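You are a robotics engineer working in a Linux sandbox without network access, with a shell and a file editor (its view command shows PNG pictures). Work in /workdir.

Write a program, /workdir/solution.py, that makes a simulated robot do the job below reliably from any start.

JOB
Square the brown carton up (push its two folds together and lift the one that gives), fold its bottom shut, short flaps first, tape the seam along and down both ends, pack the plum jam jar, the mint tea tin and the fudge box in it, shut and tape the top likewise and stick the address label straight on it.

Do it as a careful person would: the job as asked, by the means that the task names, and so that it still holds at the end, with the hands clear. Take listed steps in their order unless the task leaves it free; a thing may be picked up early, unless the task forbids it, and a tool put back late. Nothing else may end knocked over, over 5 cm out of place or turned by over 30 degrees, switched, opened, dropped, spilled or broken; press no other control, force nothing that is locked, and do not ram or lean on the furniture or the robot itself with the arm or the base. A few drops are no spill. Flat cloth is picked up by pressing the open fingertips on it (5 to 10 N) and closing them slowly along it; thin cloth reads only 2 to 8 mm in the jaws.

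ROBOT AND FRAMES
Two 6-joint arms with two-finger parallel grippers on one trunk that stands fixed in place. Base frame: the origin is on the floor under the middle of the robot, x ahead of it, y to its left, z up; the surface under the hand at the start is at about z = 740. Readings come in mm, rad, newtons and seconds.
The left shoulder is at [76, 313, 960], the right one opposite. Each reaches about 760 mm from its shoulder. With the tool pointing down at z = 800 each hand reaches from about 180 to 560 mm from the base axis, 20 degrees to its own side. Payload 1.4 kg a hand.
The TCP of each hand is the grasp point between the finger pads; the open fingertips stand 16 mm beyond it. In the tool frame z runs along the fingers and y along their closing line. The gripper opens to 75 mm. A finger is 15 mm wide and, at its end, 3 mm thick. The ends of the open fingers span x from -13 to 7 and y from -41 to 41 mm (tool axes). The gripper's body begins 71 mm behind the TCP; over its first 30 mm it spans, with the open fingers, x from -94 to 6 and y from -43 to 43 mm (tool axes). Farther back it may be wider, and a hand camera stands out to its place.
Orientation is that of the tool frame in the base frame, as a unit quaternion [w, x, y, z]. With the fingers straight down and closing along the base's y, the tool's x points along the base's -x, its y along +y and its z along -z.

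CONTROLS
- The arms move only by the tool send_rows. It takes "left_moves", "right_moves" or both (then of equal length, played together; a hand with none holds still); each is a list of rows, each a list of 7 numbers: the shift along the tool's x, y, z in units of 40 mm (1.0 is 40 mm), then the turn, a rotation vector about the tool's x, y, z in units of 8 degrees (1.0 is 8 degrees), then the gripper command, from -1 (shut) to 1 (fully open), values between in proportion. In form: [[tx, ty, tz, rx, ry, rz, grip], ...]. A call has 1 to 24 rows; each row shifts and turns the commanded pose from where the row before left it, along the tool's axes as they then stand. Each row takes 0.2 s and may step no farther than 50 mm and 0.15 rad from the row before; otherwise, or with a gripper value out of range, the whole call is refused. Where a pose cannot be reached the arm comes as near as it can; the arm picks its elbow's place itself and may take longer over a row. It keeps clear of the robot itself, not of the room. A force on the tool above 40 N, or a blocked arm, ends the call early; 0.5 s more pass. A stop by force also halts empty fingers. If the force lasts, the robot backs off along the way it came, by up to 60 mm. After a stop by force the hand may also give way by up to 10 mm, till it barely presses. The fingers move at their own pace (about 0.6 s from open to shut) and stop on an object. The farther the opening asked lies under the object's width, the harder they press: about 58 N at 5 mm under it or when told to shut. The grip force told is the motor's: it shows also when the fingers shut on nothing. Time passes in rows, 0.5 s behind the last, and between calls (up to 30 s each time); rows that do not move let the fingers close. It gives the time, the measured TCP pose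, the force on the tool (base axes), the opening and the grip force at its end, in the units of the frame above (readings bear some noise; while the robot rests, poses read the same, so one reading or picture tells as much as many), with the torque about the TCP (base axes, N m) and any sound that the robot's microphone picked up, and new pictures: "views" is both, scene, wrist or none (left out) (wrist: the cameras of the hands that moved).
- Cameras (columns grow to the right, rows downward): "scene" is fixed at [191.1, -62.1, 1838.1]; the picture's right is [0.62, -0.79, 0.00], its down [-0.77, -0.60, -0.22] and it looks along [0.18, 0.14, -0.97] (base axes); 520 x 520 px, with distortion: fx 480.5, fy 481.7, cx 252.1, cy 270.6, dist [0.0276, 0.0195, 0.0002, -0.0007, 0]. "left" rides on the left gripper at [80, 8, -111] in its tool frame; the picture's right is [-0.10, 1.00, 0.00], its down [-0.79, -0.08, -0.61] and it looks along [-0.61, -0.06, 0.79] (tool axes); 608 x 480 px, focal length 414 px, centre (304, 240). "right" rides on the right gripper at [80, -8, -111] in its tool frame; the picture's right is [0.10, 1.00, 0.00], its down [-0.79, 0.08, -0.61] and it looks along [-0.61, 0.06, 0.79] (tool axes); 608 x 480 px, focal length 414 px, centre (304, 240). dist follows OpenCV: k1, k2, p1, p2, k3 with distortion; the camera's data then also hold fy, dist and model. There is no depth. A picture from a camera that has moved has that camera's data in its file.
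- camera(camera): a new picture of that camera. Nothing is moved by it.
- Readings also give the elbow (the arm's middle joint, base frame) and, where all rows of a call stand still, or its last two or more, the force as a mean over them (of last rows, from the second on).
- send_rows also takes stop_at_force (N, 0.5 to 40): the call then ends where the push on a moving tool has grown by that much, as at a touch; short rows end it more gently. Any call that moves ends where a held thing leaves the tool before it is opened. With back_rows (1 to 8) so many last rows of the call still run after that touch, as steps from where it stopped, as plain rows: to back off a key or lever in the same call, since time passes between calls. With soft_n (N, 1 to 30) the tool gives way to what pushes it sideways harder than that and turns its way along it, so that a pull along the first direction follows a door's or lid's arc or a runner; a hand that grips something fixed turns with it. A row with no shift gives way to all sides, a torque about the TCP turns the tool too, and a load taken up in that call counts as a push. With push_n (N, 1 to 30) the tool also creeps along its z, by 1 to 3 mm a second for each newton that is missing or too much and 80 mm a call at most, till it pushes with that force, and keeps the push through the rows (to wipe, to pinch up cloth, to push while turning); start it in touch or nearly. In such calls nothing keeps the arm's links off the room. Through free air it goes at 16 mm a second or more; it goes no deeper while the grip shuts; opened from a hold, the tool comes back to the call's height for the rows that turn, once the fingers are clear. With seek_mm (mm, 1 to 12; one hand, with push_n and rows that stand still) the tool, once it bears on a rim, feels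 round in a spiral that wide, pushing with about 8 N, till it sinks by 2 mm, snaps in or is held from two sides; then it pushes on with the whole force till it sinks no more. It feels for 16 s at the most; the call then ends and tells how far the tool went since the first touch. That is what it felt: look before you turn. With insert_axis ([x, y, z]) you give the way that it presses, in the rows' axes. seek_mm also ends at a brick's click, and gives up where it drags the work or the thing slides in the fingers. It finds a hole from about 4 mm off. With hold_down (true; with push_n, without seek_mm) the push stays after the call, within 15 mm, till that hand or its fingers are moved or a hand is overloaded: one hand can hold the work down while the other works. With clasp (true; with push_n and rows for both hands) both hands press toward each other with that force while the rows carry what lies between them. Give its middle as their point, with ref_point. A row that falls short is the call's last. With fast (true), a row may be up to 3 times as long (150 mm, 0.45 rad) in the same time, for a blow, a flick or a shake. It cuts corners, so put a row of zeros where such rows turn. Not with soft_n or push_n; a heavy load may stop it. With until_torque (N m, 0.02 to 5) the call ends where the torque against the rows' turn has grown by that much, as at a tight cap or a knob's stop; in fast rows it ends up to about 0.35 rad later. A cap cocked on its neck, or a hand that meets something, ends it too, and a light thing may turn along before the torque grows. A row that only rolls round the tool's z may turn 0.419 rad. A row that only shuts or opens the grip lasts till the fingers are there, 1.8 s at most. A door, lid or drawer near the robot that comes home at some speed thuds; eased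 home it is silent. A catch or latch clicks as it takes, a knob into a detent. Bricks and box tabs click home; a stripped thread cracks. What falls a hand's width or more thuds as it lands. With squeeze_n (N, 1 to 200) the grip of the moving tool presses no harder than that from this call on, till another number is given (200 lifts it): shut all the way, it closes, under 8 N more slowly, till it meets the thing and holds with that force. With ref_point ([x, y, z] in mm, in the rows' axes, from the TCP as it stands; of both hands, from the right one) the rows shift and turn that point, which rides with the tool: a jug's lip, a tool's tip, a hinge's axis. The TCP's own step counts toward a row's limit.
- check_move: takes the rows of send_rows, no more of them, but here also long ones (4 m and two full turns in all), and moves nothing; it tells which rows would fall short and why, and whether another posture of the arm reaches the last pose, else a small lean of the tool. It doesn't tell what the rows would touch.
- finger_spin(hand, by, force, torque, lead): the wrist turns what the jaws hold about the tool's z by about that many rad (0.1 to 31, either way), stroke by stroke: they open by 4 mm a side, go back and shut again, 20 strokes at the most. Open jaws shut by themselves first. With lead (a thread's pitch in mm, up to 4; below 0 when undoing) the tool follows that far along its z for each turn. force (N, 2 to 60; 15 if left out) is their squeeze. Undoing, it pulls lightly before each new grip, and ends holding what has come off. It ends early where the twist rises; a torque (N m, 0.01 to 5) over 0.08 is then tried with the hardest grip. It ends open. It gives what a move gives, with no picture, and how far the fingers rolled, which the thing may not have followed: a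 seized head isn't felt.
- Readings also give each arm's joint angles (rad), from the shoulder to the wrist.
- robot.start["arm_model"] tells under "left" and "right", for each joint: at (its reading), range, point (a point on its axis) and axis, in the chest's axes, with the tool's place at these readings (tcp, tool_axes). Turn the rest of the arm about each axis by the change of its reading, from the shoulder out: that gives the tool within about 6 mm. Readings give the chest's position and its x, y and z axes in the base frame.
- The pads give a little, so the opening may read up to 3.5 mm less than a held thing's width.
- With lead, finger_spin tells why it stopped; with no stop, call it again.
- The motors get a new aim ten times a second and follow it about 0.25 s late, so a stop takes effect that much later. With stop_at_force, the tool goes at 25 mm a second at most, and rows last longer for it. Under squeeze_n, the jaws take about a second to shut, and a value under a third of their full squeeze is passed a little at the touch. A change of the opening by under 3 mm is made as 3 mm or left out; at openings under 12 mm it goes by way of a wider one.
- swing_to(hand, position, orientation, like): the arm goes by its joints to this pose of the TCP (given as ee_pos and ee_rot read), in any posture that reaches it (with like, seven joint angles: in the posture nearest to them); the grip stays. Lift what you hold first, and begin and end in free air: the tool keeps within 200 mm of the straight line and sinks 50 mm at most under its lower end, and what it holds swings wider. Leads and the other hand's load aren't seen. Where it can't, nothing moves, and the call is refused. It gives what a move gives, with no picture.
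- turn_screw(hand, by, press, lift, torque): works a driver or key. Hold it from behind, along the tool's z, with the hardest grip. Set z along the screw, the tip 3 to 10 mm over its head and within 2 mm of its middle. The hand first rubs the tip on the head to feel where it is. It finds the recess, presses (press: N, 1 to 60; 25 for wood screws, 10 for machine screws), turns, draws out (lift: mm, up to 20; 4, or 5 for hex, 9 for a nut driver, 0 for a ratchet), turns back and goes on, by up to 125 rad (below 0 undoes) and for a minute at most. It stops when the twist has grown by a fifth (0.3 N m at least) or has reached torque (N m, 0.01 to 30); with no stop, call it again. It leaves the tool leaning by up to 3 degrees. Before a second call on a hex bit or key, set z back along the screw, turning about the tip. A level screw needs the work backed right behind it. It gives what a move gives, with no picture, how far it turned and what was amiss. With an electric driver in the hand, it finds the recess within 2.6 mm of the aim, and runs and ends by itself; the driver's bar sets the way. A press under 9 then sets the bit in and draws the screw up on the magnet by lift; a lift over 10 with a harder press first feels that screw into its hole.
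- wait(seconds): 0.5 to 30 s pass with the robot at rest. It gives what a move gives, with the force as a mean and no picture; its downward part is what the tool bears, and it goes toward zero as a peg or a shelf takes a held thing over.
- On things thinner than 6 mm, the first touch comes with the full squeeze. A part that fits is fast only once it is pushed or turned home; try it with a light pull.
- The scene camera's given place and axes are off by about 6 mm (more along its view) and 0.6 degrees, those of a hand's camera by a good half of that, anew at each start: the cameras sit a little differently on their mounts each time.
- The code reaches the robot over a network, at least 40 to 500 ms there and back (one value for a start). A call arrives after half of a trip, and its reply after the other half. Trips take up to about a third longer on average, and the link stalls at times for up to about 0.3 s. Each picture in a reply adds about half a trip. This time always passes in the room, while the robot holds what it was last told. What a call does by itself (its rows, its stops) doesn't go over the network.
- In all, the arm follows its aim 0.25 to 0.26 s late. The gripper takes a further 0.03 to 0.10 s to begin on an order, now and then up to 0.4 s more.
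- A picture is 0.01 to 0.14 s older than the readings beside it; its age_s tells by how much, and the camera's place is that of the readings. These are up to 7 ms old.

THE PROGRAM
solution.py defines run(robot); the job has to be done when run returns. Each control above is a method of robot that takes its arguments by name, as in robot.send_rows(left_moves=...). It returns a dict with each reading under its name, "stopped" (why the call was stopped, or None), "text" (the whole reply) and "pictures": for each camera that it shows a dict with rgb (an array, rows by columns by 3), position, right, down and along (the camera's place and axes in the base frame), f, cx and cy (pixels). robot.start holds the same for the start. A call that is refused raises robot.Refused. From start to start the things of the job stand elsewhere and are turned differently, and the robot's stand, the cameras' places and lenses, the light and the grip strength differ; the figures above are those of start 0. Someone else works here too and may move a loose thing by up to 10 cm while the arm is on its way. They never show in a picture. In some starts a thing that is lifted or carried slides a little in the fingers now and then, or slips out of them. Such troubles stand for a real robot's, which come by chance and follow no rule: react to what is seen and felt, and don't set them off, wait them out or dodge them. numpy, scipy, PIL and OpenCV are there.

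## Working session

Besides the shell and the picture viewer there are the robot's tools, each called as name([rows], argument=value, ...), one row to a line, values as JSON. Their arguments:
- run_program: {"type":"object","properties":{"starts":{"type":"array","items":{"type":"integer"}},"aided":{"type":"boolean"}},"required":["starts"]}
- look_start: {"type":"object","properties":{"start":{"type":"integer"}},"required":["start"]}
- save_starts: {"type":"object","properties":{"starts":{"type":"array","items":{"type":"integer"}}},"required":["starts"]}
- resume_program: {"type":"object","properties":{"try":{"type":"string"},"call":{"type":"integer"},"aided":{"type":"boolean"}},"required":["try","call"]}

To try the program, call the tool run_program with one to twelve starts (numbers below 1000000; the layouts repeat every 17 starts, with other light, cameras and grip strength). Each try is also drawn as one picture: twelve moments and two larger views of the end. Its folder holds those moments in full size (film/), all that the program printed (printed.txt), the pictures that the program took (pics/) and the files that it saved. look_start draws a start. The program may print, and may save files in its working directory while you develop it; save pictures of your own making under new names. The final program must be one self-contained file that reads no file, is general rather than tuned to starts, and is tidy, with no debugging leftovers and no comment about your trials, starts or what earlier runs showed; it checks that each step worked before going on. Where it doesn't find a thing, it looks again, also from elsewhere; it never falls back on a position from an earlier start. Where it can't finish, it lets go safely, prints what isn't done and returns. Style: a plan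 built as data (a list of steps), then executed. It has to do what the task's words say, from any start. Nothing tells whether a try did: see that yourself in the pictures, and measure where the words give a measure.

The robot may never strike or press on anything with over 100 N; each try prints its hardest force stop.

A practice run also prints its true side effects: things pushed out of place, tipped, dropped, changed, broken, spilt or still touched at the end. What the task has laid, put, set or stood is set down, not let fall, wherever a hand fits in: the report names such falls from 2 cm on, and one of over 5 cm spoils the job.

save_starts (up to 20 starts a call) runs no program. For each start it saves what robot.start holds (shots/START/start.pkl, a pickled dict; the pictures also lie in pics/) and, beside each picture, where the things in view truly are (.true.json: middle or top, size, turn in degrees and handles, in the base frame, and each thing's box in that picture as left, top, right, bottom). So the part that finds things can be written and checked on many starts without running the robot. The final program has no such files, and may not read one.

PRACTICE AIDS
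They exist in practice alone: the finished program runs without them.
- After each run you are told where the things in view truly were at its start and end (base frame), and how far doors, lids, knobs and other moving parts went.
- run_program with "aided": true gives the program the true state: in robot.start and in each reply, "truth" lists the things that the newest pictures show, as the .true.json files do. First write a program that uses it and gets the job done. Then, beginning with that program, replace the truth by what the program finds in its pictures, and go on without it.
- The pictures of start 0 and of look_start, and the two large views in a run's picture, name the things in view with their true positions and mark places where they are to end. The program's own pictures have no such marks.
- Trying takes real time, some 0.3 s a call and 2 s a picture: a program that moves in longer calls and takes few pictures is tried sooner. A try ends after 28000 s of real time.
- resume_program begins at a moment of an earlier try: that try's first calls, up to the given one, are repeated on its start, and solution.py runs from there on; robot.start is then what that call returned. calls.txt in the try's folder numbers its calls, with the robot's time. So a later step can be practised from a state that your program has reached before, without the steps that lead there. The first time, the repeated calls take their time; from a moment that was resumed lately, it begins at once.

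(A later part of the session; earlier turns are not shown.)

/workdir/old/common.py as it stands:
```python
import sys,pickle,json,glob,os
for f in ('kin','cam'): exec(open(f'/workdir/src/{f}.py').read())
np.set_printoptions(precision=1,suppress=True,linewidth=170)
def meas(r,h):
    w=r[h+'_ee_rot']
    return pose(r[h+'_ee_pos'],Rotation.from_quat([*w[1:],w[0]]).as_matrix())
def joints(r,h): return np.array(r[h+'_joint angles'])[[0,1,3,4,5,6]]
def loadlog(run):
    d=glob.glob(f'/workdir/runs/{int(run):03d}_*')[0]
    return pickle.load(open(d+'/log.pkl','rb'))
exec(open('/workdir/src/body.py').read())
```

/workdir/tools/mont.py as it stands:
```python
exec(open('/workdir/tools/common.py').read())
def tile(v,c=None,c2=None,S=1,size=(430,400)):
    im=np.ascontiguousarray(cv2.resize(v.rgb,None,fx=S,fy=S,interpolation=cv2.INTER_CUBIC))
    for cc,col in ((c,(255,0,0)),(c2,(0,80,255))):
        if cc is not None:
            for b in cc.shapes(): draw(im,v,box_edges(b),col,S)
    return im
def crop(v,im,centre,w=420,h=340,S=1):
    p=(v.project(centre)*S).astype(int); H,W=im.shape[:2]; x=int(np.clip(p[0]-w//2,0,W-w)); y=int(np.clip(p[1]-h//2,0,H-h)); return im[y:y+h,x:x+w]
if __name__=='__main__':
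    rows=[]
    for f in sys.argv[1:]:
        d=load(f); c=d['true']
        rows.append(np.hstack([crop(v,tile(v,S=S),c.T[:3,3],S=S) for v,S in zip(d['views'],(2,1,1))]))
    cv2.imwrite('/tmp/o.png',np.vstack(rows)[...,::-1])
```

```bash
cd /workdir && cat src/turn.py src/watch.py src/carton.py
```

```text
# ---------------------------------------------------------------- turning the carton

CLAMP_DIP = 0.19  # fingers that point down more steeply slide on a wall
CLAMP_OPENING, CLAMP_FORCE, CARTON_WEIGHT, SLIDING_FRICTION = 50.0, 7.0, 1.5, 0.3


def upright(place, shut_below=False):
    """The frame of a carton that stands at place (x, y, yaw), on its open flaps or on its shut end."""
    return flat(*place, TABLE + (HALF_DEPTH[0] + BOARD if shut_below else FLAP_END))


def corners(carton):
    return np.vstack([apply(b.T, grid((-1, 1), (-1, 1), (-1, 1)).T * b.half) for b in carton.shapes()])


def tumbling(carton, goal, lifts):
    """The carton on its way to the goal, its lowest corner that high over the table."""
    way = [Carton(blend(carton.T, goal, s), carton.shear, carton.flaps) for s in np.linspace(0, 1, len(lifts))]
    for c, lift in zip(way, lifts):
        c.T = shifted(c.T, (TABLE + lift - corners(c)[:, 2].min()) * Z)
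    return way


def plan_standing_up(job, carton, place):
    return job.best_of(lambda turn: plan_swinging_up(job, carton, upright(place) @ turned(rz(turn))), zip((0, 180)))


def plan_swinging_up(job, carton, goal):
    way = tumbling(carton, goal, (0, 5, 15, 20, 20, 15, 0))
    for c in way[1:]:
        job.need_room(c.shapes(), 10)
    job.need_table(*corners(way[-1]))
    along, slant, side, first, last = grid((-35, 0, 35), range(-80, 81, 10), (0, 180), (-8, -16, -24), (-8, 0, 8, 14))
    cost = abs(along) / 100 + abs(slant) / 120 + abs(first) / 40 + abs(last) / 20
    grasp = pinches(along, slant, side)
    bends = np.outer((1, 0.6, 0.2, 0, 0, 0, 0), first) + np.outer((0, 0, 0, 0, 0.3, 0.7, 1), last)
    poses = [c.frames()[6] @ turned(rx(-b)) @ grasp for c, b in zip(way, bends)]
    poses[0] = pose((way[0].frames()[6] @ grasp)[:, :3, 3], poses[0][:, :3, :3])
    paths = np.stack([poses[0] @ pose(-60 * Z), *poses, poses[-1] @ pose(-60 * Z)], 1)
    walls = [c.shapes(but=(6,)) for c in (way[0], *way, way[-1])]
    return job.best_of(lambda hand: (hand, job.best(hand, paths, 40, cost, also=walls, but=("arm", "carton"))), zip(HANDS))


def stand_up(job, place):
    """Pinch the upper long flap of the bottom and stand the carton on its other end."""
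    hand, path = plan_standing_up(job, job.carton, place)
    job.park(OTHER[hand])
    job.travel(hand, path[0], 40)
    job.ease(**{hand: path[1]})
    job.grasp(hand, 1, 7, "flap", path[0])
    job.move(step=14, turn=4, hold=1, **{hand: path[2:-1]})
    job.expect(Carton(upright(place), job.carton.shear))
    job.release(hand, 30, path[-1])


def plan_clamping(job, carton, goal, level, lift):
    """Both hands' ways as they clamp the long walls: one with open fingers turns the carton, the other is its pivot."""
    way = tumbling(carton, goal, lift * vec(0, 0.7, 1, 1, 1, 0.7, 0))
    for c in way[1:]:
        job.need_room(c.shapes(), 10)
    job.need_table(*(corners(way[-1]) * 0.7 + goal[:3, 3] * 0.3))
    stages, off = [way[0], *way, way[-1]], np.outer(np.r_[35, np.zeros(len(way)), 35], Z)
    shares, walls = np.r_[0, np.linspace(0, 1, len(way)), 1], [c.shapes() for c in stages]

    def faces(hand):
        out = -SIDE[hand] * np.sign(carton.T[1, 1]) * Y
        return np.array([c.T for c in stages]) @ pose(out * (SHORT / 2 + BOARD) + level * Z, axes_zx(out, X))

    def driving(hand):
        spin, *keys = grid(range(0, 360, 15), *[(-40, -26, -14, -7, 0, 7, 14, 26, 40)] * 3)
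        tilts = np.array(keys).T @ [np.interp(shares, (0, 0.5, 1), k) for k in np.eye(3)]
        paths = faces(hand) @ touch_at(off, Z, rz(spin)[:, None] @ ry(tilts) @ FINGERS_DOWN)
        cost = np.abs(tilts).max(1) / 90 + np.ptp(tilts, axis=1) / 120 + 30 * np.maximum(-paths[..., 2, 2].min(1) - CLAMP_DIP, 0)
        return job.best(hand, paths[cost < 4], CLAMP_OPENING, cost[cost < 4], also=walls, but=("arm", "carton"))

    def pivoting(hand):
        F = faces(hand)
        slant, dip, roll = grid(range(-48, 49, 6), (0, 5, 8, 11), range(-180, 180, 20))
        R = down(bearing(-F[:, :3, 2].mean(0)) + slant, 90 - dip, roll)
        paths = touch_at((F @ pose(off))[:, :3, 3], F[:, :3, 2], R[:, None])
        return job.best(hand, paths, 0, abs(slant) / 70 + dip / 60, also=walls, but=("arm", "carton"))

    def plan(driver):
        pivot = pivoting(OTHER[driver])
        return way[-1], driver, {driver: driving(driver), OTHER[driver]: pivot}

    return job.best_of(plan, zip(HANDS))


def clamp_and_carry(job, carton, driver, paths, drag):
    """Clamp the carton between the hands and lead it along the paths against a force of drag."""
    job.reach({h: P[0] for h, P in paths.items()}, {driver: CLAMP_OPENING, OTHER[driver]: 0})
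    job.ease(**{h: blend(P[1], P[0], 0.15) for h, P in paths.items()})
    inward = {h: unit(carried(paths[OTHER[h]], TIP) - carried(paths[h], TIP)) for h in HANDS}
    pressing = {h: loaded(h, P, CLAMP_FORCE * inward[h]) for h, P in paths.items()}
    leading = {h: loaded(h, P, CLAMP_FORCE * inward[h] + drag / 2) for h, P in paths.items()}
    job.move(step=6, hold=1, **{h: [paths[h][1], pressing[h][1]] for h in HANDS})
    job.move(step=12, turn=4, hold=1, **{h: [*leading[h][1:-1], shifted(pressing[h][-2], -4 * Z)] for h in HANDS})
    job.move(step=8, **{h: paths[h][-2:] for h in HANDS})
    job.expect(carton)


def plan_setting_down(job, carton, places):
    """From its end, the carton goes on to stand on its taped bottom."""
    options = [(flat(*place) @ turned(ry(180)), level) for place in places for level in (-34, -40)]
    return job.best_of(lambda goal, level: plan_clamping(job, carton, goal, level, 14), options, 3)


def turn_on_end(job, places):
    def plan(x, y, yaw, level):
        first = plan_clamping(job, job.carton, flat(x, y, yaw) @ turned(ry(90)), level, 14)
        plan_setting_down(job, first[0], places[:3])
        return first

    options = nearest(grid(range(440, 521, 20), range(-20, 61, 20), (-20, -10, 0), (-20, -34)).T, (480, 40, -10, -20))
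    clamp_and_carry(job, *job.best_of(plan, options[:40], 3), CARTON_WEIGHT * Z)


def turn_open_end_up(job, places):
    carton, driver, paths = plan_setting_down(job, job.carton, places)
    clamp_and_carry(job, Carton(carton.T @ turned(ry(180)), 90, np.roll(carton.flaps, 4)), driver, paths, CARTON_WEIGHT * Z)


def shift_carton(job, places, weight):
    """Slide the upright carton to the first of the places where it can be brought."""
    options = [(flat(*place), level) for place in places for level in (34, 20)]
    carton, driver, paths = job.best_of(lambda goal, level: plan_clamping(job, job.carton, goal, level, 0), options, 2)
    way = carton.T[:3, 3] - job.carton.T[:3, 3]
    clamp_and_carry(job, carton, driver, paths, SLIDING_FRICTION * weight * way / max(norm(way), 10))

# ---------------------------------------------------------------- watching the carton

PANEL_CORNERS = np.array([[(-a, 0, low), (-a, 0, high), (a, 0, high), (a, 0, low)] for a, low, high in
                          [*zip(WALL_LENGTH / 2 + 2, -HALF_DEPTH, HALF_DEPTH), *((a / 2 - BOARD, 0, FLAP) for a in np.tile(WALL_LENGTH, 2))]])
FLAP_ANGLES = np.arange(-30.0, 106, 3)


def brownness(view):
    """For each pixel, from -1 to 1, whether it shows board, which is redder in the shade."""
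    red, blue, light = np.moveaxis(tints(view.rgb) - view.tint, -1, 0)
    shade = np.clip(-0.7 - light, 0, 1)
    off = np.hypot((red - 0.37 - 0.1 * shade) / (0.07 + 0.1 * shade), (blue + 0.15 + 0.3 * shade) / (0.09 + 0.3 * shade))
    return np.float32(np.maximum(np.tanh(2 * (1.5 - off)), likeness(view, ORANGE) * 2 - 1) * view.mask)


class CartonFit:
    """The carton in its pictures. It keeps to the side that it stands on; free are x, y, yaw, shear and the upper flaps."""

    def __init__(self, views, expected, start=None):
        self.views, self.expected, self.given = views, expected, start or expected
        self.lies, self.open = abs(self.given.T[2, 1]) > 0.5, bool(self.given.T[2, 2] > 0.9 and expected.flaps[:4].min() < 80)
        self.start = np.r_[self.given.base() if self.lies else (*self.given.T[:2, 3], 0), self.given.shear, self.given.flaps[:4]]
        self.browns = [cv2.resize(brownness(v), None, fx=0.25, fy=0.25, interpolation=cv2.INTER_AREA) for v in views]

    def parts(self, x):
        x = np.moveaxis(x, -1, 0)
        T = lying_pose(x[:3], x[3]) if self.lies else flat(*x[:3]) @ shifted(self.given.T, -self.given.T[:3, 3] * (1, 1, 0))
        return T, x[3], np.stack(np.broadcast_arrays(*x[4:], *self.given.flaps[4:]), -1)

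    def carton(self, x):
        return Carton(*self.parts(x))

    def corners(self, x, depth=BOARD):
        T, shear, flaps = self.parts(x)
        frames = T[..., None, :, :] @ panel_frames(shear, flaps)
        return (PANEL_CORNERS - depth * Y) @ np.swapaxes(frames[..., :3, :3], -1, -2) + frames[..., None, :3, 3]

    def outline(self, x):
        outer, inner = loop(self.corners(x)), loop(self.corners(x, 0))
        return np.concatenate([e.reshape(len(x), -1, 2, 3) for e in (outer[:, :4], outer[:, 4:, :3], inner[:, 4:, :3])], 1)

    def cover(self, x, layers=None):
        """How much brown the carton covers in the pictures, less what it covers of other colours, in dm2."""
        corners, score = self.corners(x, BOARD / 2), np.zeros(len(x))
        for view, brown in zip(self.views, layers or self.browns):
            scale = (4 * norm(self.given.T[:3, 3] - view.T[:3, 3]) / view.K[0, 0] / 100) ** 2
            for n, panels in enumerate(((view.project(corners) - 1.5) * 4).astype(np.int32)):
                filled = np.zeros_like(brown)
                for panel in panels:
                    cv2.fillConvexPoly(filled, panel, 1, shift=4)
                score[n] += scale * np.vdot(filled, brown)
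        return score

    def roughly(self, reach):
        """The carton by its colour alone, and how brown it shows (up to 1)."""
        spread = vec(reach, reach, reach / 3, 30 if self.lies else 3, *[25 if self.open else 1] * 4)
        rng, mean, cov = np.random.default_rng(2), self.start, np.diag(np.square(spread))
        for n in range(12):
            x = rng.multivariate_normal(mean, cov, 150 if n else 15 * reach)
            x[0], x[:, 3] = mean, np.maximum(x[:, 3], 2)
            x[:, :2] = np.clip(x[:, :2], self.start[:2] - 2 * reach, self.start[:2] + 2 * reach)
            best = x[np.argsort(0.02 * np.sum(((x - self.start) / spread) ** 2, 1) - self.cover(x))[:20]]
            mean, cov = best.mean(0), 0.7 * np.cov(best.T) + 0.3 * cov
        return self.carton(mean), self.cover(best[:1])[0] / (self.cover(best[:1], [abs(brown) for brown in self.browns])[0] + 0.1)

    def by_edges(self, x, spread):
        dead_flat = self.lies and x[3] < 6.5
        free = np.r_[1, 1, 1, not dead_flat, [self.open] * 4]
        x = np.where(free, x, np.r_[x[:3], 2, self.expected.flaps[:4]])
        return fit_outline(self.views, self.outline, x, spread * np.maximum(free, 1e-3), lambda x: self.carton(x).shapes(), 9, 150)

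    def flap_angle(self, x, k):
        """The angle at which a flap's edges show best, where they are in sight and no other edge runs along them."""
        options = np.tile(x, (len(FLAP_ANGLES), 1))
        options[:, 4 + k] = FLAP_ANGLES
        edges = loop(self.corners(options, BOARD / 2))
        points, tangents = along_segments(edges[:, 4 + k, :3], 7)
        others = along_segments(np.delete(edges[0], 4 + k, 0).reshape(1, -1, 2, 3), 3)[0][0]
        covers = self.carton(x).shapes(but=(4 + k,))
        score = 30 * self.cover(options) - np.minimum(abs(FLAP_ANGLES - self.expected.flaps[k]), 20) / 7
        for view in self.views:
            seen = in_sight(view, points.reshape(-1, 3), covers).reshape(points.shape[:2])
            taken = cdist(view.project(points[seen]), view.project(np.vstack([others[in_sight(view, others, covers)], 9e3 * Z]))).min(1) < 2.5
            strength = edge_strength(view, points, tangents, 1.3)[seen] - 0.12
            score += np.bincount(np.nonzero(seen)[0], np.where(taken, np.minimum(strength, 0.04), strength), len(score))
        return FLAP_ANGLES[score.argmax()]

    def refined(self, x):
        for spread in (vec(5, 5, 2.5, 3, *[5] * 4), vec(2.5, 2.5, 1, 2, *[3] * 4)):
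            for k in (0, 2, 1, 3) * self.open:
                x[4 + k] = self.flap_angle(x, k)
            x, score = self.by_edges(x, spread)
        return self.carton(x), score

    def closely(self):
        """The carton by its edges, and how well they show."""
        starts = [self.start.copy(), self.by_edges(self.start, vec(7, 7, 3, 3, *[8] * 4))[0]]
        return max(map(self.refined, starts), key=lambda option: option[1])


def see_carton(job):
    """Look at the carton from afar, then from above on both sides; it may not be as it was meant to be."""
    if job.seen is job.carton and job.seen_at == job.moves:
        return
    clear_hands(job)
    free = [hand for hand in HANDS if not job.arms[hand].holds]
    views = [job.look(camera) for camera in ("scene", *free)]
    guesses = [job.carton] + [job.seen] * bool(abs(job.seen.T[2] - job.carton.T[2])[:3].max() > 0.5)
    options = []
    for reach in (30, 70):
        if not any(share > 0.75 for _, share in options):
            options += [CartonFit(views, guess).roughly(reach) for guess in guesses]
    carton = max(options, key=lambda option: option[1])[0]
    job.expect(carton)
    middle = corners(carton).mean(0)
    for hand in free:
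        with contextlib.suppress(Failed):
            views.append(job.look_at(hand, middle, 430, bearing(middle - arm_base(hand)) + 15 * SIDE[hand], 55))
    carton, score = CartonFit(views, guesses[0], carton).closely()
    if score < 0.18:
        job.expect(guesses[0])
        raise Failed("the carton does not stand as it should")
    job.expect(carton)
    job.seen, job.seen_at, job.views = carton, job.moves, views


def tape_shows(job):
    """Whether the board is more orange on both sides of the seam, all along it, than farther out."""
    spots = apply(seam_of(job.carton), np.array([[(x, y, 0) for x in range(-90, 91, 10)] for y in (-7, 7, -52, 52)]))
    blues = np.array([view.sample(spots, np.where(view.mask, tints(view.rgb)[..., 1], np.nan), np.nan) for view in job.views
                      if unit(view.T[:3, 3] - spots[0, 9])[2] > 0.5])
    less_blue = blues[:, 2:] - blues[:, :2] > 0.09
    return less_blue.any(0).mean(1).min() > 0.8


def see_tape(job):
    see_carton(job)
    if job.carton.flaps[:4].min() > 80 and not tape_shows(job):
        job.strip_laid = False
        job.expect(folded(job.carton, {0: HALF_SHUT, 2: HALF_SHUT}))
        see_carton(job)


# ---------------------------------------------------------------- watching what is held

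def see_held(job, hand, F, middle, yaws, edges, solid):
    """A held thing's frame in the tool's: it may have slid or swung between the pads. edges are made for the eyes."""
    T, views = job.arms[hand].pose, [job.look(hand)]
    for yaw in yaws:
        with contextlib.suppress(Failed):
            views.append(job.look_at(OTHER[hand], apply(F, middle), 290, yaw, 25))
    job.park(OTHER[hand])
    return inv(T) @ fit_held(views, T, F, edges(apply(inv(F), [v.T[:3, 3] for v in views])), solid, job.things["carton"])


def fit_held(views, T, F, edges, solid, covers):
    def frames(x):
        return T @ pose(x[..., :3], ry(x[..., 3])) @ inv(T) @ F

    x, score = fit_outline(views, lambda x: carried(frames(x), edges), np.zeros(4), vec(8, 2, 7, 4),
                           lambda x: [*covers, *solid(frames(x))], 16, 300)
    return frames(x * (score > 0.15))


def gun_edges(eyes):
    drums = ((54.5, ROLL), (12, ROLLER))
    rims = [loop(circle(radius, z, 24) + centre) for radius, centre in drums for z in (-25, 25)]
    return np.vstack([*rims, loop(circle(37.6, 25, 24) + ROLL), *(sides(radius, -25, 25, eyes, centre) for radius, centre in drums)])


def gun_solids(G):
    return [Cylinder(G @ pose(ROLL), (109, 109, 50)), Box(G @ pose((150, 5, -28)), (160, 55, 3)), Box(G @ pose(5 * X), (130, 23, 28))]


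def see_gun_in_hand(job):
    arm = job.arms["right"]
    held = see_held(job, "right", arm.pose @ GUN_AS_TAKEN, ROLL + 30 * X, (-70, -25), gun_edges, gun_solids)
    job.gun_in_hand = held if norm(apply(held, ROLLER) - apply(GUN_AS_TAKEN, ROLLER)) > 7 else GUN_AS_TAKEN
    arm.load = placed(job.gun_in_hand, GUN_BALLS)


def see_goods_in_hand(job, hand, goods):
    arm = job.arms[hand]
    F, kind = arm.pose @ inv(goods.grasp), KINDS[goods.name]
    held = see_held(job, hand, F, goods.size[2] / 2 * Z, [bearing(F[:, 0]) - 80 * SIDE[hand]], kind.outline, kind.shapes)
    goods.grasp, arm.load = inv(held), placed(held, goods.balls())

# ---------------------------------------------------------------- the carton's shape

LONG, SHORT, BOARD, FLAP = 220.0, 150.0, 3.5, 76.0
WALL_LENGTH = vec(LONG, SHORT, LONG, SHORT)
HALF_DEPTH = vec(50.5, 47.0, 50.5, 47.0)
LYING = np.column_stack([-Y, Z, -X])


def panel_frames(shear, flaps):
    """Frames of the four walls, then of the upper and the lower flaps: x along the hinge, y inward, z outward."""
    shear, flaps = np.asarray(shear, float)[..., None], np.asarray(flaps, float)
    across = vec(-1, 0, 1, 0) * SHORT / 2
    walls = flat(vec(0, 1, 0, -1) * LONG / 2 + across * cos(shear), across * sin(shear),
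                 vec(0, 0, 180, 180) + vec(0, 1, 0, 1) * shear)
    upper = walls @ pose(HALF_DEPTH[:, None] * Z, rx(-flaps[..., :4]))
    lower = walls @ turned(ry(180)) @ pose(HALF_DEPTH[:, None] * Z, rx(-flaps[..., 4:]))
    return np.concatenate(np.broadcast_arrays(walls, upper, lower), -3)


def lying_pose(place, shear):
    """The carton's frame when it lies on the wall whose middle is at place (x, y, yaw), its bottom to the robot."""
    offset = np.stack(np.broadcast_arrays(0.0, -SHORT / 2 * cos(shear), TABLE + BOARD + SHORT / 2 * sin(shear)), -1)
    return flat(*place) @ pose(offset, LYING)


class Carton:
    """Walls 0 and 2 are the long ones. Flaps 0 to 3 are at the end being worked on; 0 degrees is open, 90 shut."""

    def __init__(self, T, shear=90.0, flaps=(0,) * 8):
        self.T, self.shear, self.flaps = T, shear, np.array(flaps, float)

    @property
    def taped(self):
        return self.flaps[4:].min() > 60

    def frames(self):
        return self.T @ panel_frames(self.shear, self.flaps)

    def shapes(self, but=()):
        parts = [((0, -BOARD / 2, 0), (a, BOARD, 2 * h)) for a, h in zip(WALL_LENGTH, HALF_DEPTH)]
        parts += [((0, -BOARD / 2, FLAP / 2), (a - 2 * BOARD, BOARD, FLAP)) for a in np.tile(WALL_LENGTH, 2)]
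        return [Box(F @ pose(p), size) for k, (F, (p, size)) in enumerate(zip(self.frames(), parts)) if k not in but]

    def base(self):
        """Place (x, y, yaw) of the wall that the lying carton rests on."""
        return vec(*self.frames()[0, :2, 3], bearing(-self.T[:3, 2]))
```

```bash
cd /workdir && cat /tmp/m2.py; cat /tmp/m2.txt | head -70; cat tools/corner.py; cat tools/sim.py
```

```text
exec(open('/workdir/tools/corner.py').read())
for s in eval(sys.argv[1]):
    job=corner(s,False); xs,ys=range(370,551,30),range(-10,-211,-40)
    P=[(x,y,yaw) for x in xs for y in ys for yaw in range(-75,31,15)]
    up=[p for p in P if can(job.need_table,*corners(Carton(upright(p),90)))]
    show(f'L{s} taping bottom',{p:spare(job,plan_taping,shut(p,False)) for p in up},xs,ys)
    show(f'L{s} taping top',{p:spare(job,plan_taping,shut(p,True)) for p in up},xs,ys)
    show('loosen',{p:spare(job,plan_loosening,lying(vec(*p),2)) for p in P},xs,ys)
    show('push',{p:spare(job,plan_pushing,lying(vec(*p),12)) for p in P},xs,ys)
    show('set',{p:spare(job,plan_setting,lying(vec(*p),50)) for p in P},xs,ys)
    job=corner(s); print('gun',why(job,plan_gun_grasp,job.places['gun']))
L11 taping bottom  y: -10 -50 -90 -130 -170 -210
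  370 - - - x -30..-30(-4) -45..-30(-5)
  400 - - - x -45..-30(-4) -45..-30(-5)
  430 - - - x -45..-30(-4) -30..-30(-7)
  460 - - - x -30..-30(-5) -30..-30(-8)
  490 - - x x -30..-30(-7) x
  520 - - x x x x
  550 - - x x x x
L11 taping top  y: -10 -50 -90 -130 -170 -210
  370 - - - x x -45..-45(-5)
  400 - - - x -45..-45(-3) -45..-45(-5)
  430 - - - x -45..-45(-4) -45..-45(-6)
  460 - - - x x x
  490 - - x x x x
  520 - - x x x x
  550 - - x x x x
loosen  y: -10 -50 -90 -130 -170 -210
  370 x x x x x x
  400 15..30(-1) 0..30(-1) 0..15(-1) 15..15(-2) x -30..-30(-2)
  430 15..30(-0) 0..30(-0) -15..30(-0) -30..30(-0) -30..15(-0) -30..0(-0)
  460 15..30(-0) 0..30(-0) -15..30(-0) -30..30(-0) -30..0(-0) -30..0(-1)
  490 15..30(-0) 0..30(-0) -30..30(-0) -45..0(-0) -45..0(-0) -45..-15(-0)
  520 15..30(-0) -15..30(-0) -30..30(-0) -60..0(-0) -75..-15(-0) -75..-15(-0)
  550 0..30(-0) -15..30(-0) -30..30(-0) -75..0(-0) -75..-15(-0) -75..-15(-0)
push  y: -10 -50 -90 -130 -170 -210
  370 x x x x -15..30(-0) -15..30(-0)
  400 x x x -30..-30(-1) -30..30(-0) -30..15(-0)
  430 x x x -45..30(-0) -45..30(-0) -45..0(-0)
  460 x x -60..-45(-1) -60..30(-0) -60..30(-0) -45..0(-0)
  490 x -60..-60(-3) -60..-45(-1) -60..30(-0) -45..30(-0) -45..0(-0)
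  520 x -60..-60(-3) -45..-45(-1) -45..30(-0) -45..0(-0) -45..-15(-1)
  550 x x -45..-30(-1) -45..15(-0) -30..15(-1) -30..-15(-1)
set  y: -10 -50 -90 -130 -170 -210
  370 -60..-45(-3) -45..-45(-3) -45..-45(-3) -45..-45(-3) -45..-45(-5) -45..-45(-5)
  400 -75..30(-2) -75..-30(-2) -75..-30(-2) -75..-30(-2) -75..-30(-2) -75..-30(-2)
  430 -75..30(-1) -75..30(-1) -75..30(-1) -75..0(-1) -75..-15(-1) -75..-15(-1)
  460 -75..30(-1) -75..30(-1) -75..30(-1) -75..30(-1) -75..30(-1) -75..15(-1)
  490 -75..30(-1) -75..30(-1) -75..30(-1) -75..30(-1) -75..30(-1) -75..15(-1)
  520 -75..30(-1) -75..30(-1) -75..30(-1) -75..30(-1) -75..30(-1) -75..15(-1)
  550 -75..30(-1) -75..30(-1) -75..30(-1) -75..30(-1) -75..30(-1) -75..30(-1)
gun  gun
exec(open('/workdir/tools/mont.py').read().split("if __name__")[0])
def corner(s,tray=True):
    run={11:'96_130',13:'96_132'}[s]; job=offline(run,'1')
    t={x['name']:x for e in loadlog(run) for x in e['r'].get('truth',[])}; tp=true_places(t); tp['carton']=true_base(t)
    job.things.pop('unexplored',None); job.put('table',{11:vec(350,-490,-46),13:vec(312,-466,-48)}[s])
    e=t['carton leaflet']; job.put('leaflet',vec(*e['centre'][:2],e['yaw']+90)); job.put('tray',tp['tray'])
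    for n,p in tp.items(): job.put(n,p)
    job.expect(lying(tp['carton'],2)); job.seen=job.carton
    if not tray:
        for n in ('tray',JAR,TIN,FUDGE): del job.things[n]
    return job
def fits(job,c,spare=5):
    return can(job.need_room,c.shapes(),spare)
def show(name,R,xs,ys):
    print(name,' y:',*ys)
    for x in xs:
        row=[]
        for y in ys:
            o=[(w,yaw) for (a,b,yaw),w in R.items() if (a,b)==(x,y)]; g=[yaw for w,yaw in o if w>-99]
            row.append('-' if not o else 'x' if not g else '%d..%d(%.0f)'%(min(g),max(g),max(o)[0]))
        if set(row)!={'-'}: print(' ',x,*row,flush=True)
# planning-only run of the whole chain against a robot that goes where it is told:  tools/par tools/sim.py '[(layout,seed),..]'
exec(open('/workdir/tools/common.py').read())
import traceback
class Fake:
    class Refused(Exception): pass
DRIFT={'draw':((3,1,1),(6,5,4)),'lift':((5,1,0),(3,4,1)),'push':((0,5,-1),(2,1,1)),'set the':((2,3,-1),(5,8,3)),'stand':((9,-3,0),(6,2,1)),'far short':((4,-2,0),(4,2,1)),
       "bottom's second":((0,0,0),(3,22,2)),'turn':((0,0,0),(4,2,3)),'bring':((0,0,0),(4,4,2))}
def call(job,name,**a):
    job.moves+=name!='camera'; job.calls+=1
    for h,arm in job.arms.items():
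        arm.reading=(np.delete(a['like'],2) if name=='swing_to' and a['hand']==h else ik(h,arm.aim)-arm.offset); arm.width=arm.width if arm.holds else arm.opening
    job.sounds+=['rip']; return dict(stopped=None,text='')
Body.call=call
_rows=Arm.rows
def rows(arm,aims,op):
    q=ik(arm.hand,np.array(aims)); c=clearance(body(arm.hand,q,op[-1]),TRUNK).min(); m=margin(q-arm.offset).min()
    if c<2 or m<0.02:
        fr=[f.name for f in traceback.extract_stack() if f.name not in('rows','move','<dictcomp>','ease')][-1]; J.notes.append(f'{J.n}:{fr} tr{c:.0f} m{m:.2f}')
    return _rows(arm,aims,op)
Arm.rows=rows
def grasp(job,hand,a,b,what,*r,**k): job.grip(hand,0); job.arms[hand].holds=what; job.arms[hand].width=(a+b)/2; job.things.pop(what,None)
Body.grasp=grasp; Body.look=lambda job,c:None; Arm.learn=lambda *a:None
def feel_down(job,**p): job.move(**p); return p
Body.feel_down=feel_down
def locate(*a): return True
def see_near(*a): return True
def fit_held(views,T,F,*a): return F
_see_held=see_held
def see_held(job,hand,F,middle,yaws,edges,solid):
    n=0
    for yaw in yaws: n+=can(job.look_at,OTHER[hand],apply(F,middle),290,yaw,25)
    if not n: job.notes.append(f'{job.n}:no held view')
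    job.park(OTHER[hand]); return inv(job.arms[hand].pose)@F
_loosen=loosen
def loosen(job):
    try: _loosen(job)
    except Failed as e:
        if 'rim' not in str(e): raise
    job.expect(lying(job.carton.base(),14))
def sim_see(job):
    if job.seen is job.carton and job.seen_at==job.moves: return
    clear_hands(job); c=job.carton; m,s=next((v for k,v in DRIFT.items() if k in job.what),((0,0,0),(1.5,1.5,.7))); d=job.noise.normal(m,s)
    if abs(c.T[2,1])>.5: c=lying(c.base()+d,c.shear+job.noise.normal(0,1)*(c.shear>5))
    else: c=Carton(shifted(flat(*c.T[:2,3])@turned(rz(d[2]))@flat(*-c.T[:2,3])@c.T,d*(1,1,0)),c.shear-6*('stand' in job.what),c.flaps+np.r_[job.noise.normal(0,1.5,4),0,0,0,0])
    job.expect(c); middle=corners(c).mean(0)
    n=sum(can(job.look_at,h,middle,430,bearing(middle-arm_base(h))+15*SIDE[h],55) for h in HANDS if not job.arms[h].holds)
    if not n: job.notes.append(f'{job.n}:no view')
    job.seen,job.seen_at=job.carton,job.moves
look_names=('see_carton','see_tape'); see_carton=sim_see
def attempt(job,what,action):
    try: action(job)
    except Failed as e:
        tb=[t.name for t in traceback.extract_tb(e.__traceback__) if t.name not in('<lambda>','attempt','best','best_of','best_place')]
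        note=f'{job.n}:!{">".join(tb[-2:])} {str(e)[:32]}'
        if note not in job.notes: job.notes.append(note)
        for h in HANDS: can(job.back_off,h)
        return str(e)
def simulate(s,seed,first=2,last=99,job=None):
    global J
    J=job=job or layout(s); job.robot=Fake; job.notes=[]; job.calls=0; job.noise=np.random.default_rng(seed+100*s); job.sounds=[]; t=time.time(); job.at={}
    job.goods={g.name:g for g in goods_to_pack()}; job.taping_places={}; job.gun_in_hand=GUN_AS_TAKEN; job.gun_home=job.places['gun']; job.seen=job.carton; job.seen_at=-1
    for k,v in Job.__dict__.get('fresh',lambda j:{})(job).items(): setattr(job,k,v)
    def wrap_(n,st):
        def do(job):
            job.n,job.what=n,st.what; job.at[n]=job.carton; st.do(job)
        return st._replace(do=do,look=sim_see if st.look and st.look.__name__ in look_names else st.look)
    try: carry_out(job,[wrap_(n,st) for n,st in enumerate(PLAN)][first:last]); end='ok'
    except Failed as e: end=f'FAILED {job.n}'
    c=job.carton
    tidy(f'L{s}/{seed}',end,f'{time.time()-t:.0f}s',*(['at',c.base().round() if abs(c.T[2,1])>.5 else np.r_[c.T[:2,3],wrap(bearing(c.T[:,1])-90,180)].round()] if end!='ok' else []),'; '.join(dict.fromkeys(job.notes)))
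    return job
if __name__=='__main__':
    for a in eval(sys.argv[1]):
        try: simulate(*(a if isinstance(a,tuple) else (a,0)))
        except Exception: print(a,traceback.format_exc()[-500:])
```

```bash
cd /workdir && cat exp/dev.py exp/aid.py exp/r.py; cat tools/t; cat tools/roller.py; cat tools/common.py
```

```text
# ================================================================ development only
import pickle, json, os, time, traceback
np.set_printoptions(precision=1,suppress=True,linewidth=170)
_log=open('out.txt','w')
def print(*a): _log.write(' '.join(str(x) for x in a)+'\n'); _log.flush()
RESUME=None
_tr=open('trace.txt','w')
class Spy:
    def __init__(s,robot,n): s.robot=robot; s.start=robot.start; s.n=n; s.log=[]; s.Refused=robot.Refused; s.last=robot.start
    def __getattr__(s,name):
        def f(**kw):
            r=getattr(s.robot,name)(**kw); s.n+=1; s.last=r
            s.log.append(dict(n=s.n,name=name,r={k:v for k,v in r.items() if k!='pictures'}))
            if 'left_joint angles' in r and s.job:
                import sys; fr=sys._getframe(1)
                while fr.f_code.co_name in('call','move','grip','grasp','ease','<dictcomp>'): fr=fr.f_back
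                o=f'{s.n} {fr.f_code.co_name}:{fr.f_lineno} t{r["time_s"]:.0f}'
                for h,a in s.job.arms.items():
                    a.read(r)
                    if h+'_moves' in kw or kw.get('hand')==h or name=='wait': o+=f' {h[0]} {apply(a.pose,TOE)} F{a.effort(TOE)} w{a.width:.0f}'
                s.log[-1]['order']={h:(ik(h,a.command),a.heading.copy(),ik(h,a.aim)-a.offset) for h,a in s.job.arms.items()}
                _tr.write(' '.join(o.split())+'\n'); _tr.flush()
            if r.get('stopped'): print('  STOP',s.n,r['stopped'][:150])
            for l in r.get('text','').split('\n')[1:]:
                if ':' not in l[:50] and l.strip() or 'sound' in l or 'heard' in l and not re.fullmatch('heard: (rip,? ?)+',l.strip()): print('  NOTE',s.n,l[:150])
            return r
        return f
class _P(pickle.Pickler):
    def reducer_override(s,o):
        if isinstance(o,type) and globals().get(o.__name__) is o and o.__module__==Spy.__module__: return (_cls,(o.__name__,))
        return NotImplemented
    def persistent_id(s,o): return '_cls' if o is _cls else None
def _cls(n): return globals()[n]
class _U(pickle.Unpickler):
    def persistent_load(s,p): return _cls
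def mark(job,name):
    d=dict(job.__dict__); d.pop('robot'); d.pop('left',0); d.pop('kinds',0); d['views']=d['views'] if name=='1' else []; d['_base']=dict(BASE_SHIFT)
    with open(f'state_{name}.pkl','wb') as f: _P(f).dump((job.robot.n,d))
    print('== mark',name,'call',job.robot.n,'t',[e['r']['time_s'] for e in [{'r':{'time_s':0}}]+job.robot.log if 'time_s' in e['r']][-1],'real %.0f'%(time.time()-_t0))
def _rundir(run):
    import glob
    n,_,s=str(run).partition('_')
    return glob.glob(f'/workdir/runs/{int(n):03d}_'+(f'start{s}' if s else '*'))[0]
def load_state(run,name):
    return _U(open(_rundir(run)+f'/state_{name}.pkl','rb')).load()
def call_time(run,name):
    return float(re.search(r'== mark %s call \d+ t (\S+)'%name,open(_rundir(run)+'/out.txt').read())[1])
_t0=time.time()
def show(job,*hs):
    for h in hs or HANDS:
        a=job.arms[h]; print('  ',job.robot.n,h[0],'tip',a.tip,'e',a.pose[:3,3]-a.aim[:3,3],rotvec(a.pose[:3,:3]@a.aim[:3,:3].T),'F',a.effort(),'w',a.width)
def truth(job,cam='scene'):
    return {t['name']:t for t in job.call('camera',camera=cam).get('truth',[])}
def angles(t):
    o=[]
    for n,e in t.items():
        if n=='brown carton': o.append('C%s y%s t%s'%([int(x) for x in e['centre']],e['yaw'],e['tilt']))
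        elif n.startswith('brown carton') and 'now' in e and (abs(e['now'])>3 or 'wall' in n) and n[13:]!='back wall': o.append(''.join(w[0] for w in n.split()[2:])+'=%d'%e['now'])
    print('     A',' '.join(sorted(o)))
def run(robot):
    job=JOB(robot); job.robot=Spy(robot,0); job.robot.job=job
    if RESUME:
        job.robot.n,d=load_state(*min(RESUME,key=lambda r:abs(call_time(*r)-robot.start['time_s']))); job.__dict__.update(d); BASE_SHIFT.update(d['_base'])
        for n,g in getattr(job,'goods',{}).items(): g.way=[k for k in goods_to_pack() if k.name==n][0].way
    try: main(job)
    except Exception: print(traceback.format_exc()[-900:])
    finally: pickle.dump(job.robot.log,open('log.pkl','wb'))
JOB=Body
def step(f,job,*a):
    try: return f(job,*a)
    except Failed as e:
        if not globals().get('DRY'): raise
        print('# dry',f.__name__,e)

# ---- truth stand-ins and data collection
DRY_=lambda: globals().get('DRY')
def all_truth(job):
    t={x['name']:x for x in job.robot.start.get('truth',[])}
    for e in job.robot.log:
        for x in e['r'].get('truth',[]): t[x['name']]=x
    return t
def recent_truth(job,n):
    return {x['name']:x for e in job.robot.log[-n:] for x in e['r'].get('truth',[])}
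def true_carton(t,old=None):
    W=['front','right','back','left']; fl=np.zeros(8) if old is None else old[1].copy(); sh=2.0 if old is None else old[0]; A=[];B=[]
    for n,e in t.items():
        w=n.split()[2:]
        if not n.startswith('brown carton') or 'now' not in e: continue
        if w[1]=='wall': sh=180-e['now'] if w[0]=='back' else e['now']
        else: fl[W.index(w[0])+4*(w[1]=='top')]=e['now']
    S=Carton(np.eye(4),sh,fl).shapes()
    for n,e in t.items():
        w=n.split()[2:]
        if not n.startswith('brown carton') or w==['inside']: continue
        k=0 if not w else W.index(w[0])+{'wall':0,'bottom':4,'top':8}[w[1]]
        A.append(S[k].T[:3,3]); B.append(e['centre'])
        if 'axis' in e and k>3: A.append(Carton(np.eye(4),sh,fl).frames()[k,:3,3]); B.append(e['pivot'])
    A,B=np.array(A),np.array(B,float); R=Rotation.align_vectors(B-B.mean(0),A-A.mean(0))[0].as_matrix()
    return pose(B.mean(0)-R@A.mean(0),R),sh,fl
def carton_of(job,t):
    T,sh,fl=true_carton(t,getattr(job,'_tc',None)); job._tc=(sh,fl)
    V=[Carton(T,sh,fl),Carton(T@turned(rx(180)),180-sh,fl[[6,5,4,7,2,1,0,3]])]
    V+=[Carton(c.T@turned(rz(180)),c.shear,c.flaps[[2,3,0,1,6,7,4,5]]) for c in V]
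    return min(V,key=lambda c:gap(c.T,job.carton.T)[1])
def cstr(c): return ' '.join(f"at {c.T[:3,3].round()} x{(c.T[:3,0]*100).round()} z{(c.T[:3,2]*100).round()} sh{c.shear:.0f} fl{c.flaps.astype(int)}".replace('.','').split())
def peek(job,cams=('scene',),say=True):
    t={}
    for c in cams: t.update(truth(job,c))
    c=carton_of(job,t)
    if say: print('  ',job.robot.n,cstr(c))
    return c
def keep(job,kind,**d):
    os.makedirs('data',exist_ok=True)
    with open(f'data/{job.robot.n:04d}_{kind}.pkl','wb') as f: _P(f).dump(dict(d,step=getattr(job,'_what',''),things=job.things,places=dict(job.places),poses={h:a.pose for h,a in job.arms.items()}))
def true_places(t):
    P={n:vec(*t[n]['centre'][:2],t[n]['yaw']) for n in (FUDGE,JAR,TIN) if n in t}
    if 'gift tray' in t: P['tray']=vec(*t['gift tray']['centre'][:2],t['gift tray']['yaw'])
    if 'address label' in t: e=t['address label']; P['feeder']=vec(*apply(flat(*e['centre'][:2],e['yaw']+90),-57*X)[:2],e['yaw']+90)
    if 'blue tape gun' in t: e=t['blue tape gun']; P['gun']=vec(*e['handles'][0][:2],e['yaw'])
    return P
def miss(job,name):
    p=true_places(all_truth(job)).get(name)
    if p is None or name not in job.places: return ''
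    e=job.places[name]-p; e[2]=wrap(e[2],180)*(name not in(JAR,TIN)); return e
def _logged(f):
    def g(job,*a,**k):
        r=f(job,*a,**k); name=[x for x in a if isinstance(x,str) and x in KINDS][0]
        if f.__name__=='locate' and len(a[1])<5: keep(job,'locate',views=a[1],name=name,truth=all_truth(job),ok=r,centre=a[2])
        e=miss(job,name)
        if not r or len(e) and abs(e).max()>4: print('    ',job.robot.n,f.__name__,name,r,job.places.get(name),'err',e)
        return r
    return g
locate,see_near=_logged(locate),_logged(see_near)
_look=Body.look
def look(job,camera):
    v=_look(job,camera); job.robot.views=job.robot.__dict__.get('views',[])[-4:]+[v]; return v
Body.look=look
_see_carton,_see_gun,_see_goods,_shows=see_carton,see_gun_in_hand,see_goods_in_hand,tape_shows
def see_carton(job):
    if job.seen is job.carton and job.seen_at==job.moves: return
    e,n0,before=job.carton,job.robot.n,job.seen
    try: _see_carton(job)
    except Failed: keep(job,'lost',views=job.robot.views,expected=e,seen=before,truth=recent_truth(job,job.robot.n-n0)); raise
    t=recent_truth(job,job.robot.n-n0); c=job.carton; o=''; true=None
    try:
        true=carton_of(job,t); d=(c.T[:3,3]-true.T[:3,3]); o=' | err %.0f %.0f° sh%.0f fl%s'%(norm(d),gap(c.T,true.T)[1],c.shear-true.shear,(c.flaps-true.flaps)[:4].astype(int))
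        if norm(d)<3.5 and gap(c.T,true.T)[1]<2 and abs(c.shear-true.shear)<4 and abs(c.flaps-true.flaps)[:4].max()<6: o=''
    except Exception: pass
    keep(job,'carton',views=job.views,expected=e,seen=before,found=c,true=true,truth=t,holds=job.arms['right'].holds)
    print('    ',job.robot.n,' '.join(f"{c.T[:3,3].round()} y{wrap(bearing(c.T[:,1])-90,180):.0f} sh{c.shear:.0f} {c.flaps[:4].astype(int)}{o}".replace('.','').split()))
    for n,g in job.goods.items():
        if g.packed and n in t and n in job._what: print('      ',n,apply(inv(c.T),t[n]['centre']),'tilt',t[n].get('tilt'))
def tape_shows(job):
    r=_shows(job)
    if not r: print('     tape does not show')
    return r
def see_gun_in_hand(job):
    T=job.arms['right'].pose; n0=job.robot.n; _see_gun(job); G=T@job.gun_in_hand; t=recent_truth(job,job.robot.n-n0).get('blue tape gun')
    keep(job,'gunheld',views=job.robot.views[-3:],G=G,T=T,truth=t,carton=job.carton)
    if t:
        h,c=apply(inv(G),t['handles'][0][:3]),apply(inv(G),t['centre'])-(93.5,16,0); print('     gun',apply(inv(GUN_AS_TAKEN)@job.gun_in_hand,ROLLER)-ROLLER,'err',c+(c-h)*1.4)
def see_goods_in_hand(job,hand,goods):
    T=job.arms[hand].pose; n0=job.robot.n; F0=T@inv(goods.grasp); _see_goods(job,hand,goods); F=T@inv(goods.grasp); t=recent_truth(job,job.robot.n-n0).get(goods.name)
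    keep(job,'goodsheld',views=job.robot.views[-2:],name=goods.name,F=F0,found=F,T=T,truth=t,carton=job.carton); m=goods.size[2]/2*Z
    if t: print('     held',apply(inv(F0)@F,m)-m,'err',apply(inv(F),t['centre'])-m,'tilt',t.get('tilt'),round(np.degrees(np.arccos(F[2,2]))),'w',job.arms[hand].width)
_feel=Body.feel_down
def feel_down(job,**p):
    r=_feel(job,**p); print('     felt',*[round(apply(T,TOE)[2]-TABLE,1) for T in r.values()]); return r
Body.feel_down=feel_down
_works=works
def works(job,step):
    n=[k for k,p in enumerate(PLAN) if p is step][0]
    if step.look and step.look.__name__=='see_carton': step=step._replace(look=see_carton)
    job._what=step.what; n0=job.robot.n; print(f'-- {n} {step.what}')
    ok=_works(job,step)
    if ok:
        job._next=n+1
        if n==1: keep(job,'survey',points=job.points,truth=all_truth(job))
        if job.robot.n>n0: mark(job,str(n+1))
    return ok
def main(job):
    job.sounds=[]
    try: carry_out(job,PLAN[getattr(job,'_next',0):globals().get('LAST',99)]); print('DONE')
    except Failed as e: print('GAVE UP',e); leave_off(job); print('LEFT OFF',job.left[0].what,e)
JOB=Job
RESUME=[('87_6','17')]
#!/bin/bash
# troubles of a run, short
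cd /workdir; for d in runs/$(printf %03d $1)_*${2:-}; do echo "## ${d#*start} (L$((${d#*start}%17))) $(tail -1 $d/out.txt | cut -c1-70)"; awk '/^-- /{s=$2} /trouble|Error|STOP|NOTE|does not show/{l=$0; sub(/trouble as I [^:]*:/,"",l); sub(/stopped in row/,"",l); l=substr(l,1,95); if(l!=p && l!~/held thing left/ || s>17 && s!=22 && l!=p) print s":"l; p=l}' $d/out.txt | tr -s ' '; done
exec(open('/workdir/tools/mont.py').read().split("if __name__")[0])
exec(open('/workdir/exp/aid.py').read().split("def cstr")[0])
def trace(run,a,b,state):
    job=offline(run,state); c=job.carton; T={}
    for e in loadlog(run):
        r=e['r']; t={x['name']:x for x in r.get('truth',[])}
        if not a<=e['n']<=b or e['name']!='send_rows': continue
        g=t.get('blue tape gun'); o=[]
        try: c=carton_of(job,t)
        except Exception: o.append('?')
        S=inv(seam_of(c)); R=fk('right',joints(r,'right')+job.arms['right'].offset); G=S@R@GUN_AS_TAKEN
        if g:
            h,m=apply(S,g['handles'][0][:3]),apply(S,g['centre']); o+=['dh',(h-G[:3,3]).round(),'dm',(m-apply(G,(93.5,16,0))).round()]
        L=apply(S@fk('left',joints(r,'left')+job.arms['left'].offset),TIP)
        tidy(e['n'],'R',apply(G,ROLLER).round(),*o,'L',L.round() if L[2]<90 else '',c.flaps[[0,2]].round(),c.T[:2,3].round(),r.get('heard') or '')
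if __name__=='__main__':
    for a in eval(sys.argv[1]): print(a); trace(*a)
import sys,pickle,json,glob,os,time
_src=''.join(open('/workdir/'+f).read() for f in open('/workdir/src/ORDER').read().split())
exec(_src)
np.set_printoptions(precision=1,suppress=True,linewidth=170)
def meas(r,h):
    w=r[h+'_ee_rot']
    return pose(r[h+'_ee_pos'],Rotation.from_quat([*w[1:],w[0]]).as_matrix())
def joints(r,h): return np.array(r[h+'_joint angles'])[[0,1,3,4,5,6]]
def rundir(run):
    run=str(run); n,_,s=run.partition('_')
    return glob.glob(f'/workdir/runs/{int(n):03d}_'+(f'start{s}' if s else '*'))[0]
def loadlog(run): return pickle.load(open(rundir(run)+'/log.pkl','rb'))
def _cls(n): return globals()[n]
class _U(pickle.Unpickler):
    def persistent_load(s,p): return _cls
def load_state(run,name):
    d=_U(open(rundir(run)+f'/state_{name}.pkl','rb')).load()[1]
    BASE_SHIFT.update(d.get('_base',{h:np.zeros(3) for h in HANDS})); return d
def load(f): return _U(open(f,'rb')).load()
TRUTH=pickle.load(open('/workdir/tools/truth.pkl','rb'))
def offline(run,name):
    job=Job.__new__(Job); job.__dict__.update(dict(kinds=dict(KINDS),dropped=set()),**load_state(run,name)); job.worth=0; job.kinds=dict(KINDS)
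    for g in goods_to_pack(): job.goods[g.name].way=g.way
    return job
def pic_view(job,path):
    from PIL import Image
    j=json.load(open(path[:-4]+'.json')); j['rgb']=np.array(Image.open(path).convert('RGB')); v=View(j); h=path[:-4].split('_')[-1]; v.tint=job.tints[h]
    if h=='scene': return v
    r=pickle.load(open('/workdir/shots/0/start.pkl','rb')); a=job.arms[h]; v.hand=h; v.held=inv(meas(r,h))@View(r['pictures'][h]).T
    v.reading=ik(h,shifted(v.T@inv(v.held),BASE_SHIFT[h])); v.T=fk(h,v.reading+a.offset)@v.held@a.mount; v.mask_jaws(OPEN)
    return v
def draw(im,v,segs,col=(255,0,0),S=1):
    for a,b in np.reshape(segs,(-1,2,3)):
        P=np.linspace(a,b,6); ok=apply(inv(v.T),P)[:,2]>20
        if ok.sum()>1: cv2.polylines(im,[(((v.project(P[ok])+.5)*S-.5)*16).astype(np.int32)],False,col,1,cv2.LINE_AA,4)
    return im
def box_edges(b):
    c=apply(b.T,grid((-1,1),(-1,1),(-1,1)).T*b.half)
    return np.array([(c[i],c[j]) for i in range(8) for j in range(i) if bin(i^j).count('1')==1])
def true_base(t):
    """place (x,y,yaw) of the flat carton's lower wall"""
    W={'brown carton':(0,0),'brown carton back wall':(0,-150),'brown carton left wall':(0,35),'brown carton right wall':(0,-185)}
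    yaw=t['brown carton inside']['yaw']+90; n=[k for k in W if k in t][0]
    return vec(*(np.array(t[n]['centre'][:2])-rz(yaw)[:2,:2]@W[n]),yaw)
def survey85(s):
    d=load_state(f'85_{s}','survey')
    for v in d['views']+[d['scene']]:
        if v.hand and not hasattr(v,'held'): v.held=inv(fk(v.hand,v.reading))@v.told
        v.mask=np.ones(v.rgb.shape[:2],np.uint8)
        if v.hand: v.mask_jaws(v.opening); v.mask_balls(v.covers[0].balls)
        else: v.mask_points(apply(CHEST.T,LATTICE*CHEST.half)); v.mask_balls(np.vstack(d['parked']))
    for h in ('left','right',None):
        W=[v for v in d['views']+[d['scene']] if v.hand==h]; t=table_tint(W)
        for v in W: v.tint=t
    return d
def true_places(t):
    P={n:vec(*t[n]['centre'][:2],t[n]['yaw']) for n in ('fudge box','plum jam jar','mint tea tin')}
    P['tray']=vec(*t['gift tray']['centre'][:2],t['gift tray']['yaw']); P['carton']=true_base(t)
    e=t['address label']; P['feeder']=vec(*apply(flat(*e['centre'][:2],e['yaw']+90),-57*X)[:2],e['yaw']+90)
    e=t['blue tape gun']; P['gun']=vec(*e['handles'][0][:2],e['yaw'])
    return P
def job85(s):
    f=f'/tmp/job85_{s}.pkl'; d=survey85(s); job=Job.__new__(Job); job.__dict__.update(d); job.worth=0; job.kinds=dict(KINDS); job.dropped=set(); job.places={}; job.taping_places={}; job.goods={g.name:g for g in goods_to_pack()}; job.gun_in_hand=inv(TAPING_GRASP)
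    if not os.path.exists(f):
        V=d['views']; pickle.dump(dict(table=KINDS['table'].refine(V,KINDS['table'].search(V+[d['scene']],(550,-150),400)[0])[0],leaflet=leaflet_place(d['points'],V)),open(f,'wb'))
    P=pickle.load(open(f,'rb')); P.update(true_places(d['t0'])); job.put('tray',P['tray'])
    for n,p in P.items(): job.put(n,p)
    del job.things['unexplored']; job.expect(lying(P['carton'],2)); return job
def why(job,f,*a):
    job.worth=0
    try: f(job,*a); return '%4.1f'%job.worth
    except Failed as e:
        import traceback; tb=[t.name for t in traceback.extract_tb(e.__traceback__)]; return ' '+[t for t in tb if t.startswith(('plan_','need_'))][-1][5:8]
def layout(s,name='2'):
    for f in sorted(glob.glob(f'/workdir/runs/*_start*/state_{name}.pkl'),reverse=True):
        r,st=re.search(r'runs/(\d+)_start(\d+)',f).groups()
        if int(st)%17==s and int(r)>=91: job=offline(f'{r}_{st}',name); job.tag=f'{r}_{st}'; return job
    job=job85(s); job.tag=f'85_{s}'; return job
def tidy(*a): print(re.sub(r' +',' ',re.sub(r'\.(?=[ \]])','',' '.join(map(str,a)))).replace('[ ','['),flush=True)
def run_pics(run):
    """call number -> (picture path, reply)"""
    P=sorted([p for p in glob.glob(rundir(run)+'/pics/*.png') if int(os.path.basename(p).split('_')[0])>0],key=lambda p:int(os.path.basename(p).split('_')[0]))
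    C=[e for e in loadlog(run) if e['name']=='camera']
    assert len(P)==len(C),(len(P),len(C))
    return {e['n']:(p,e['r']) for e,p in zip(C,P)}
```

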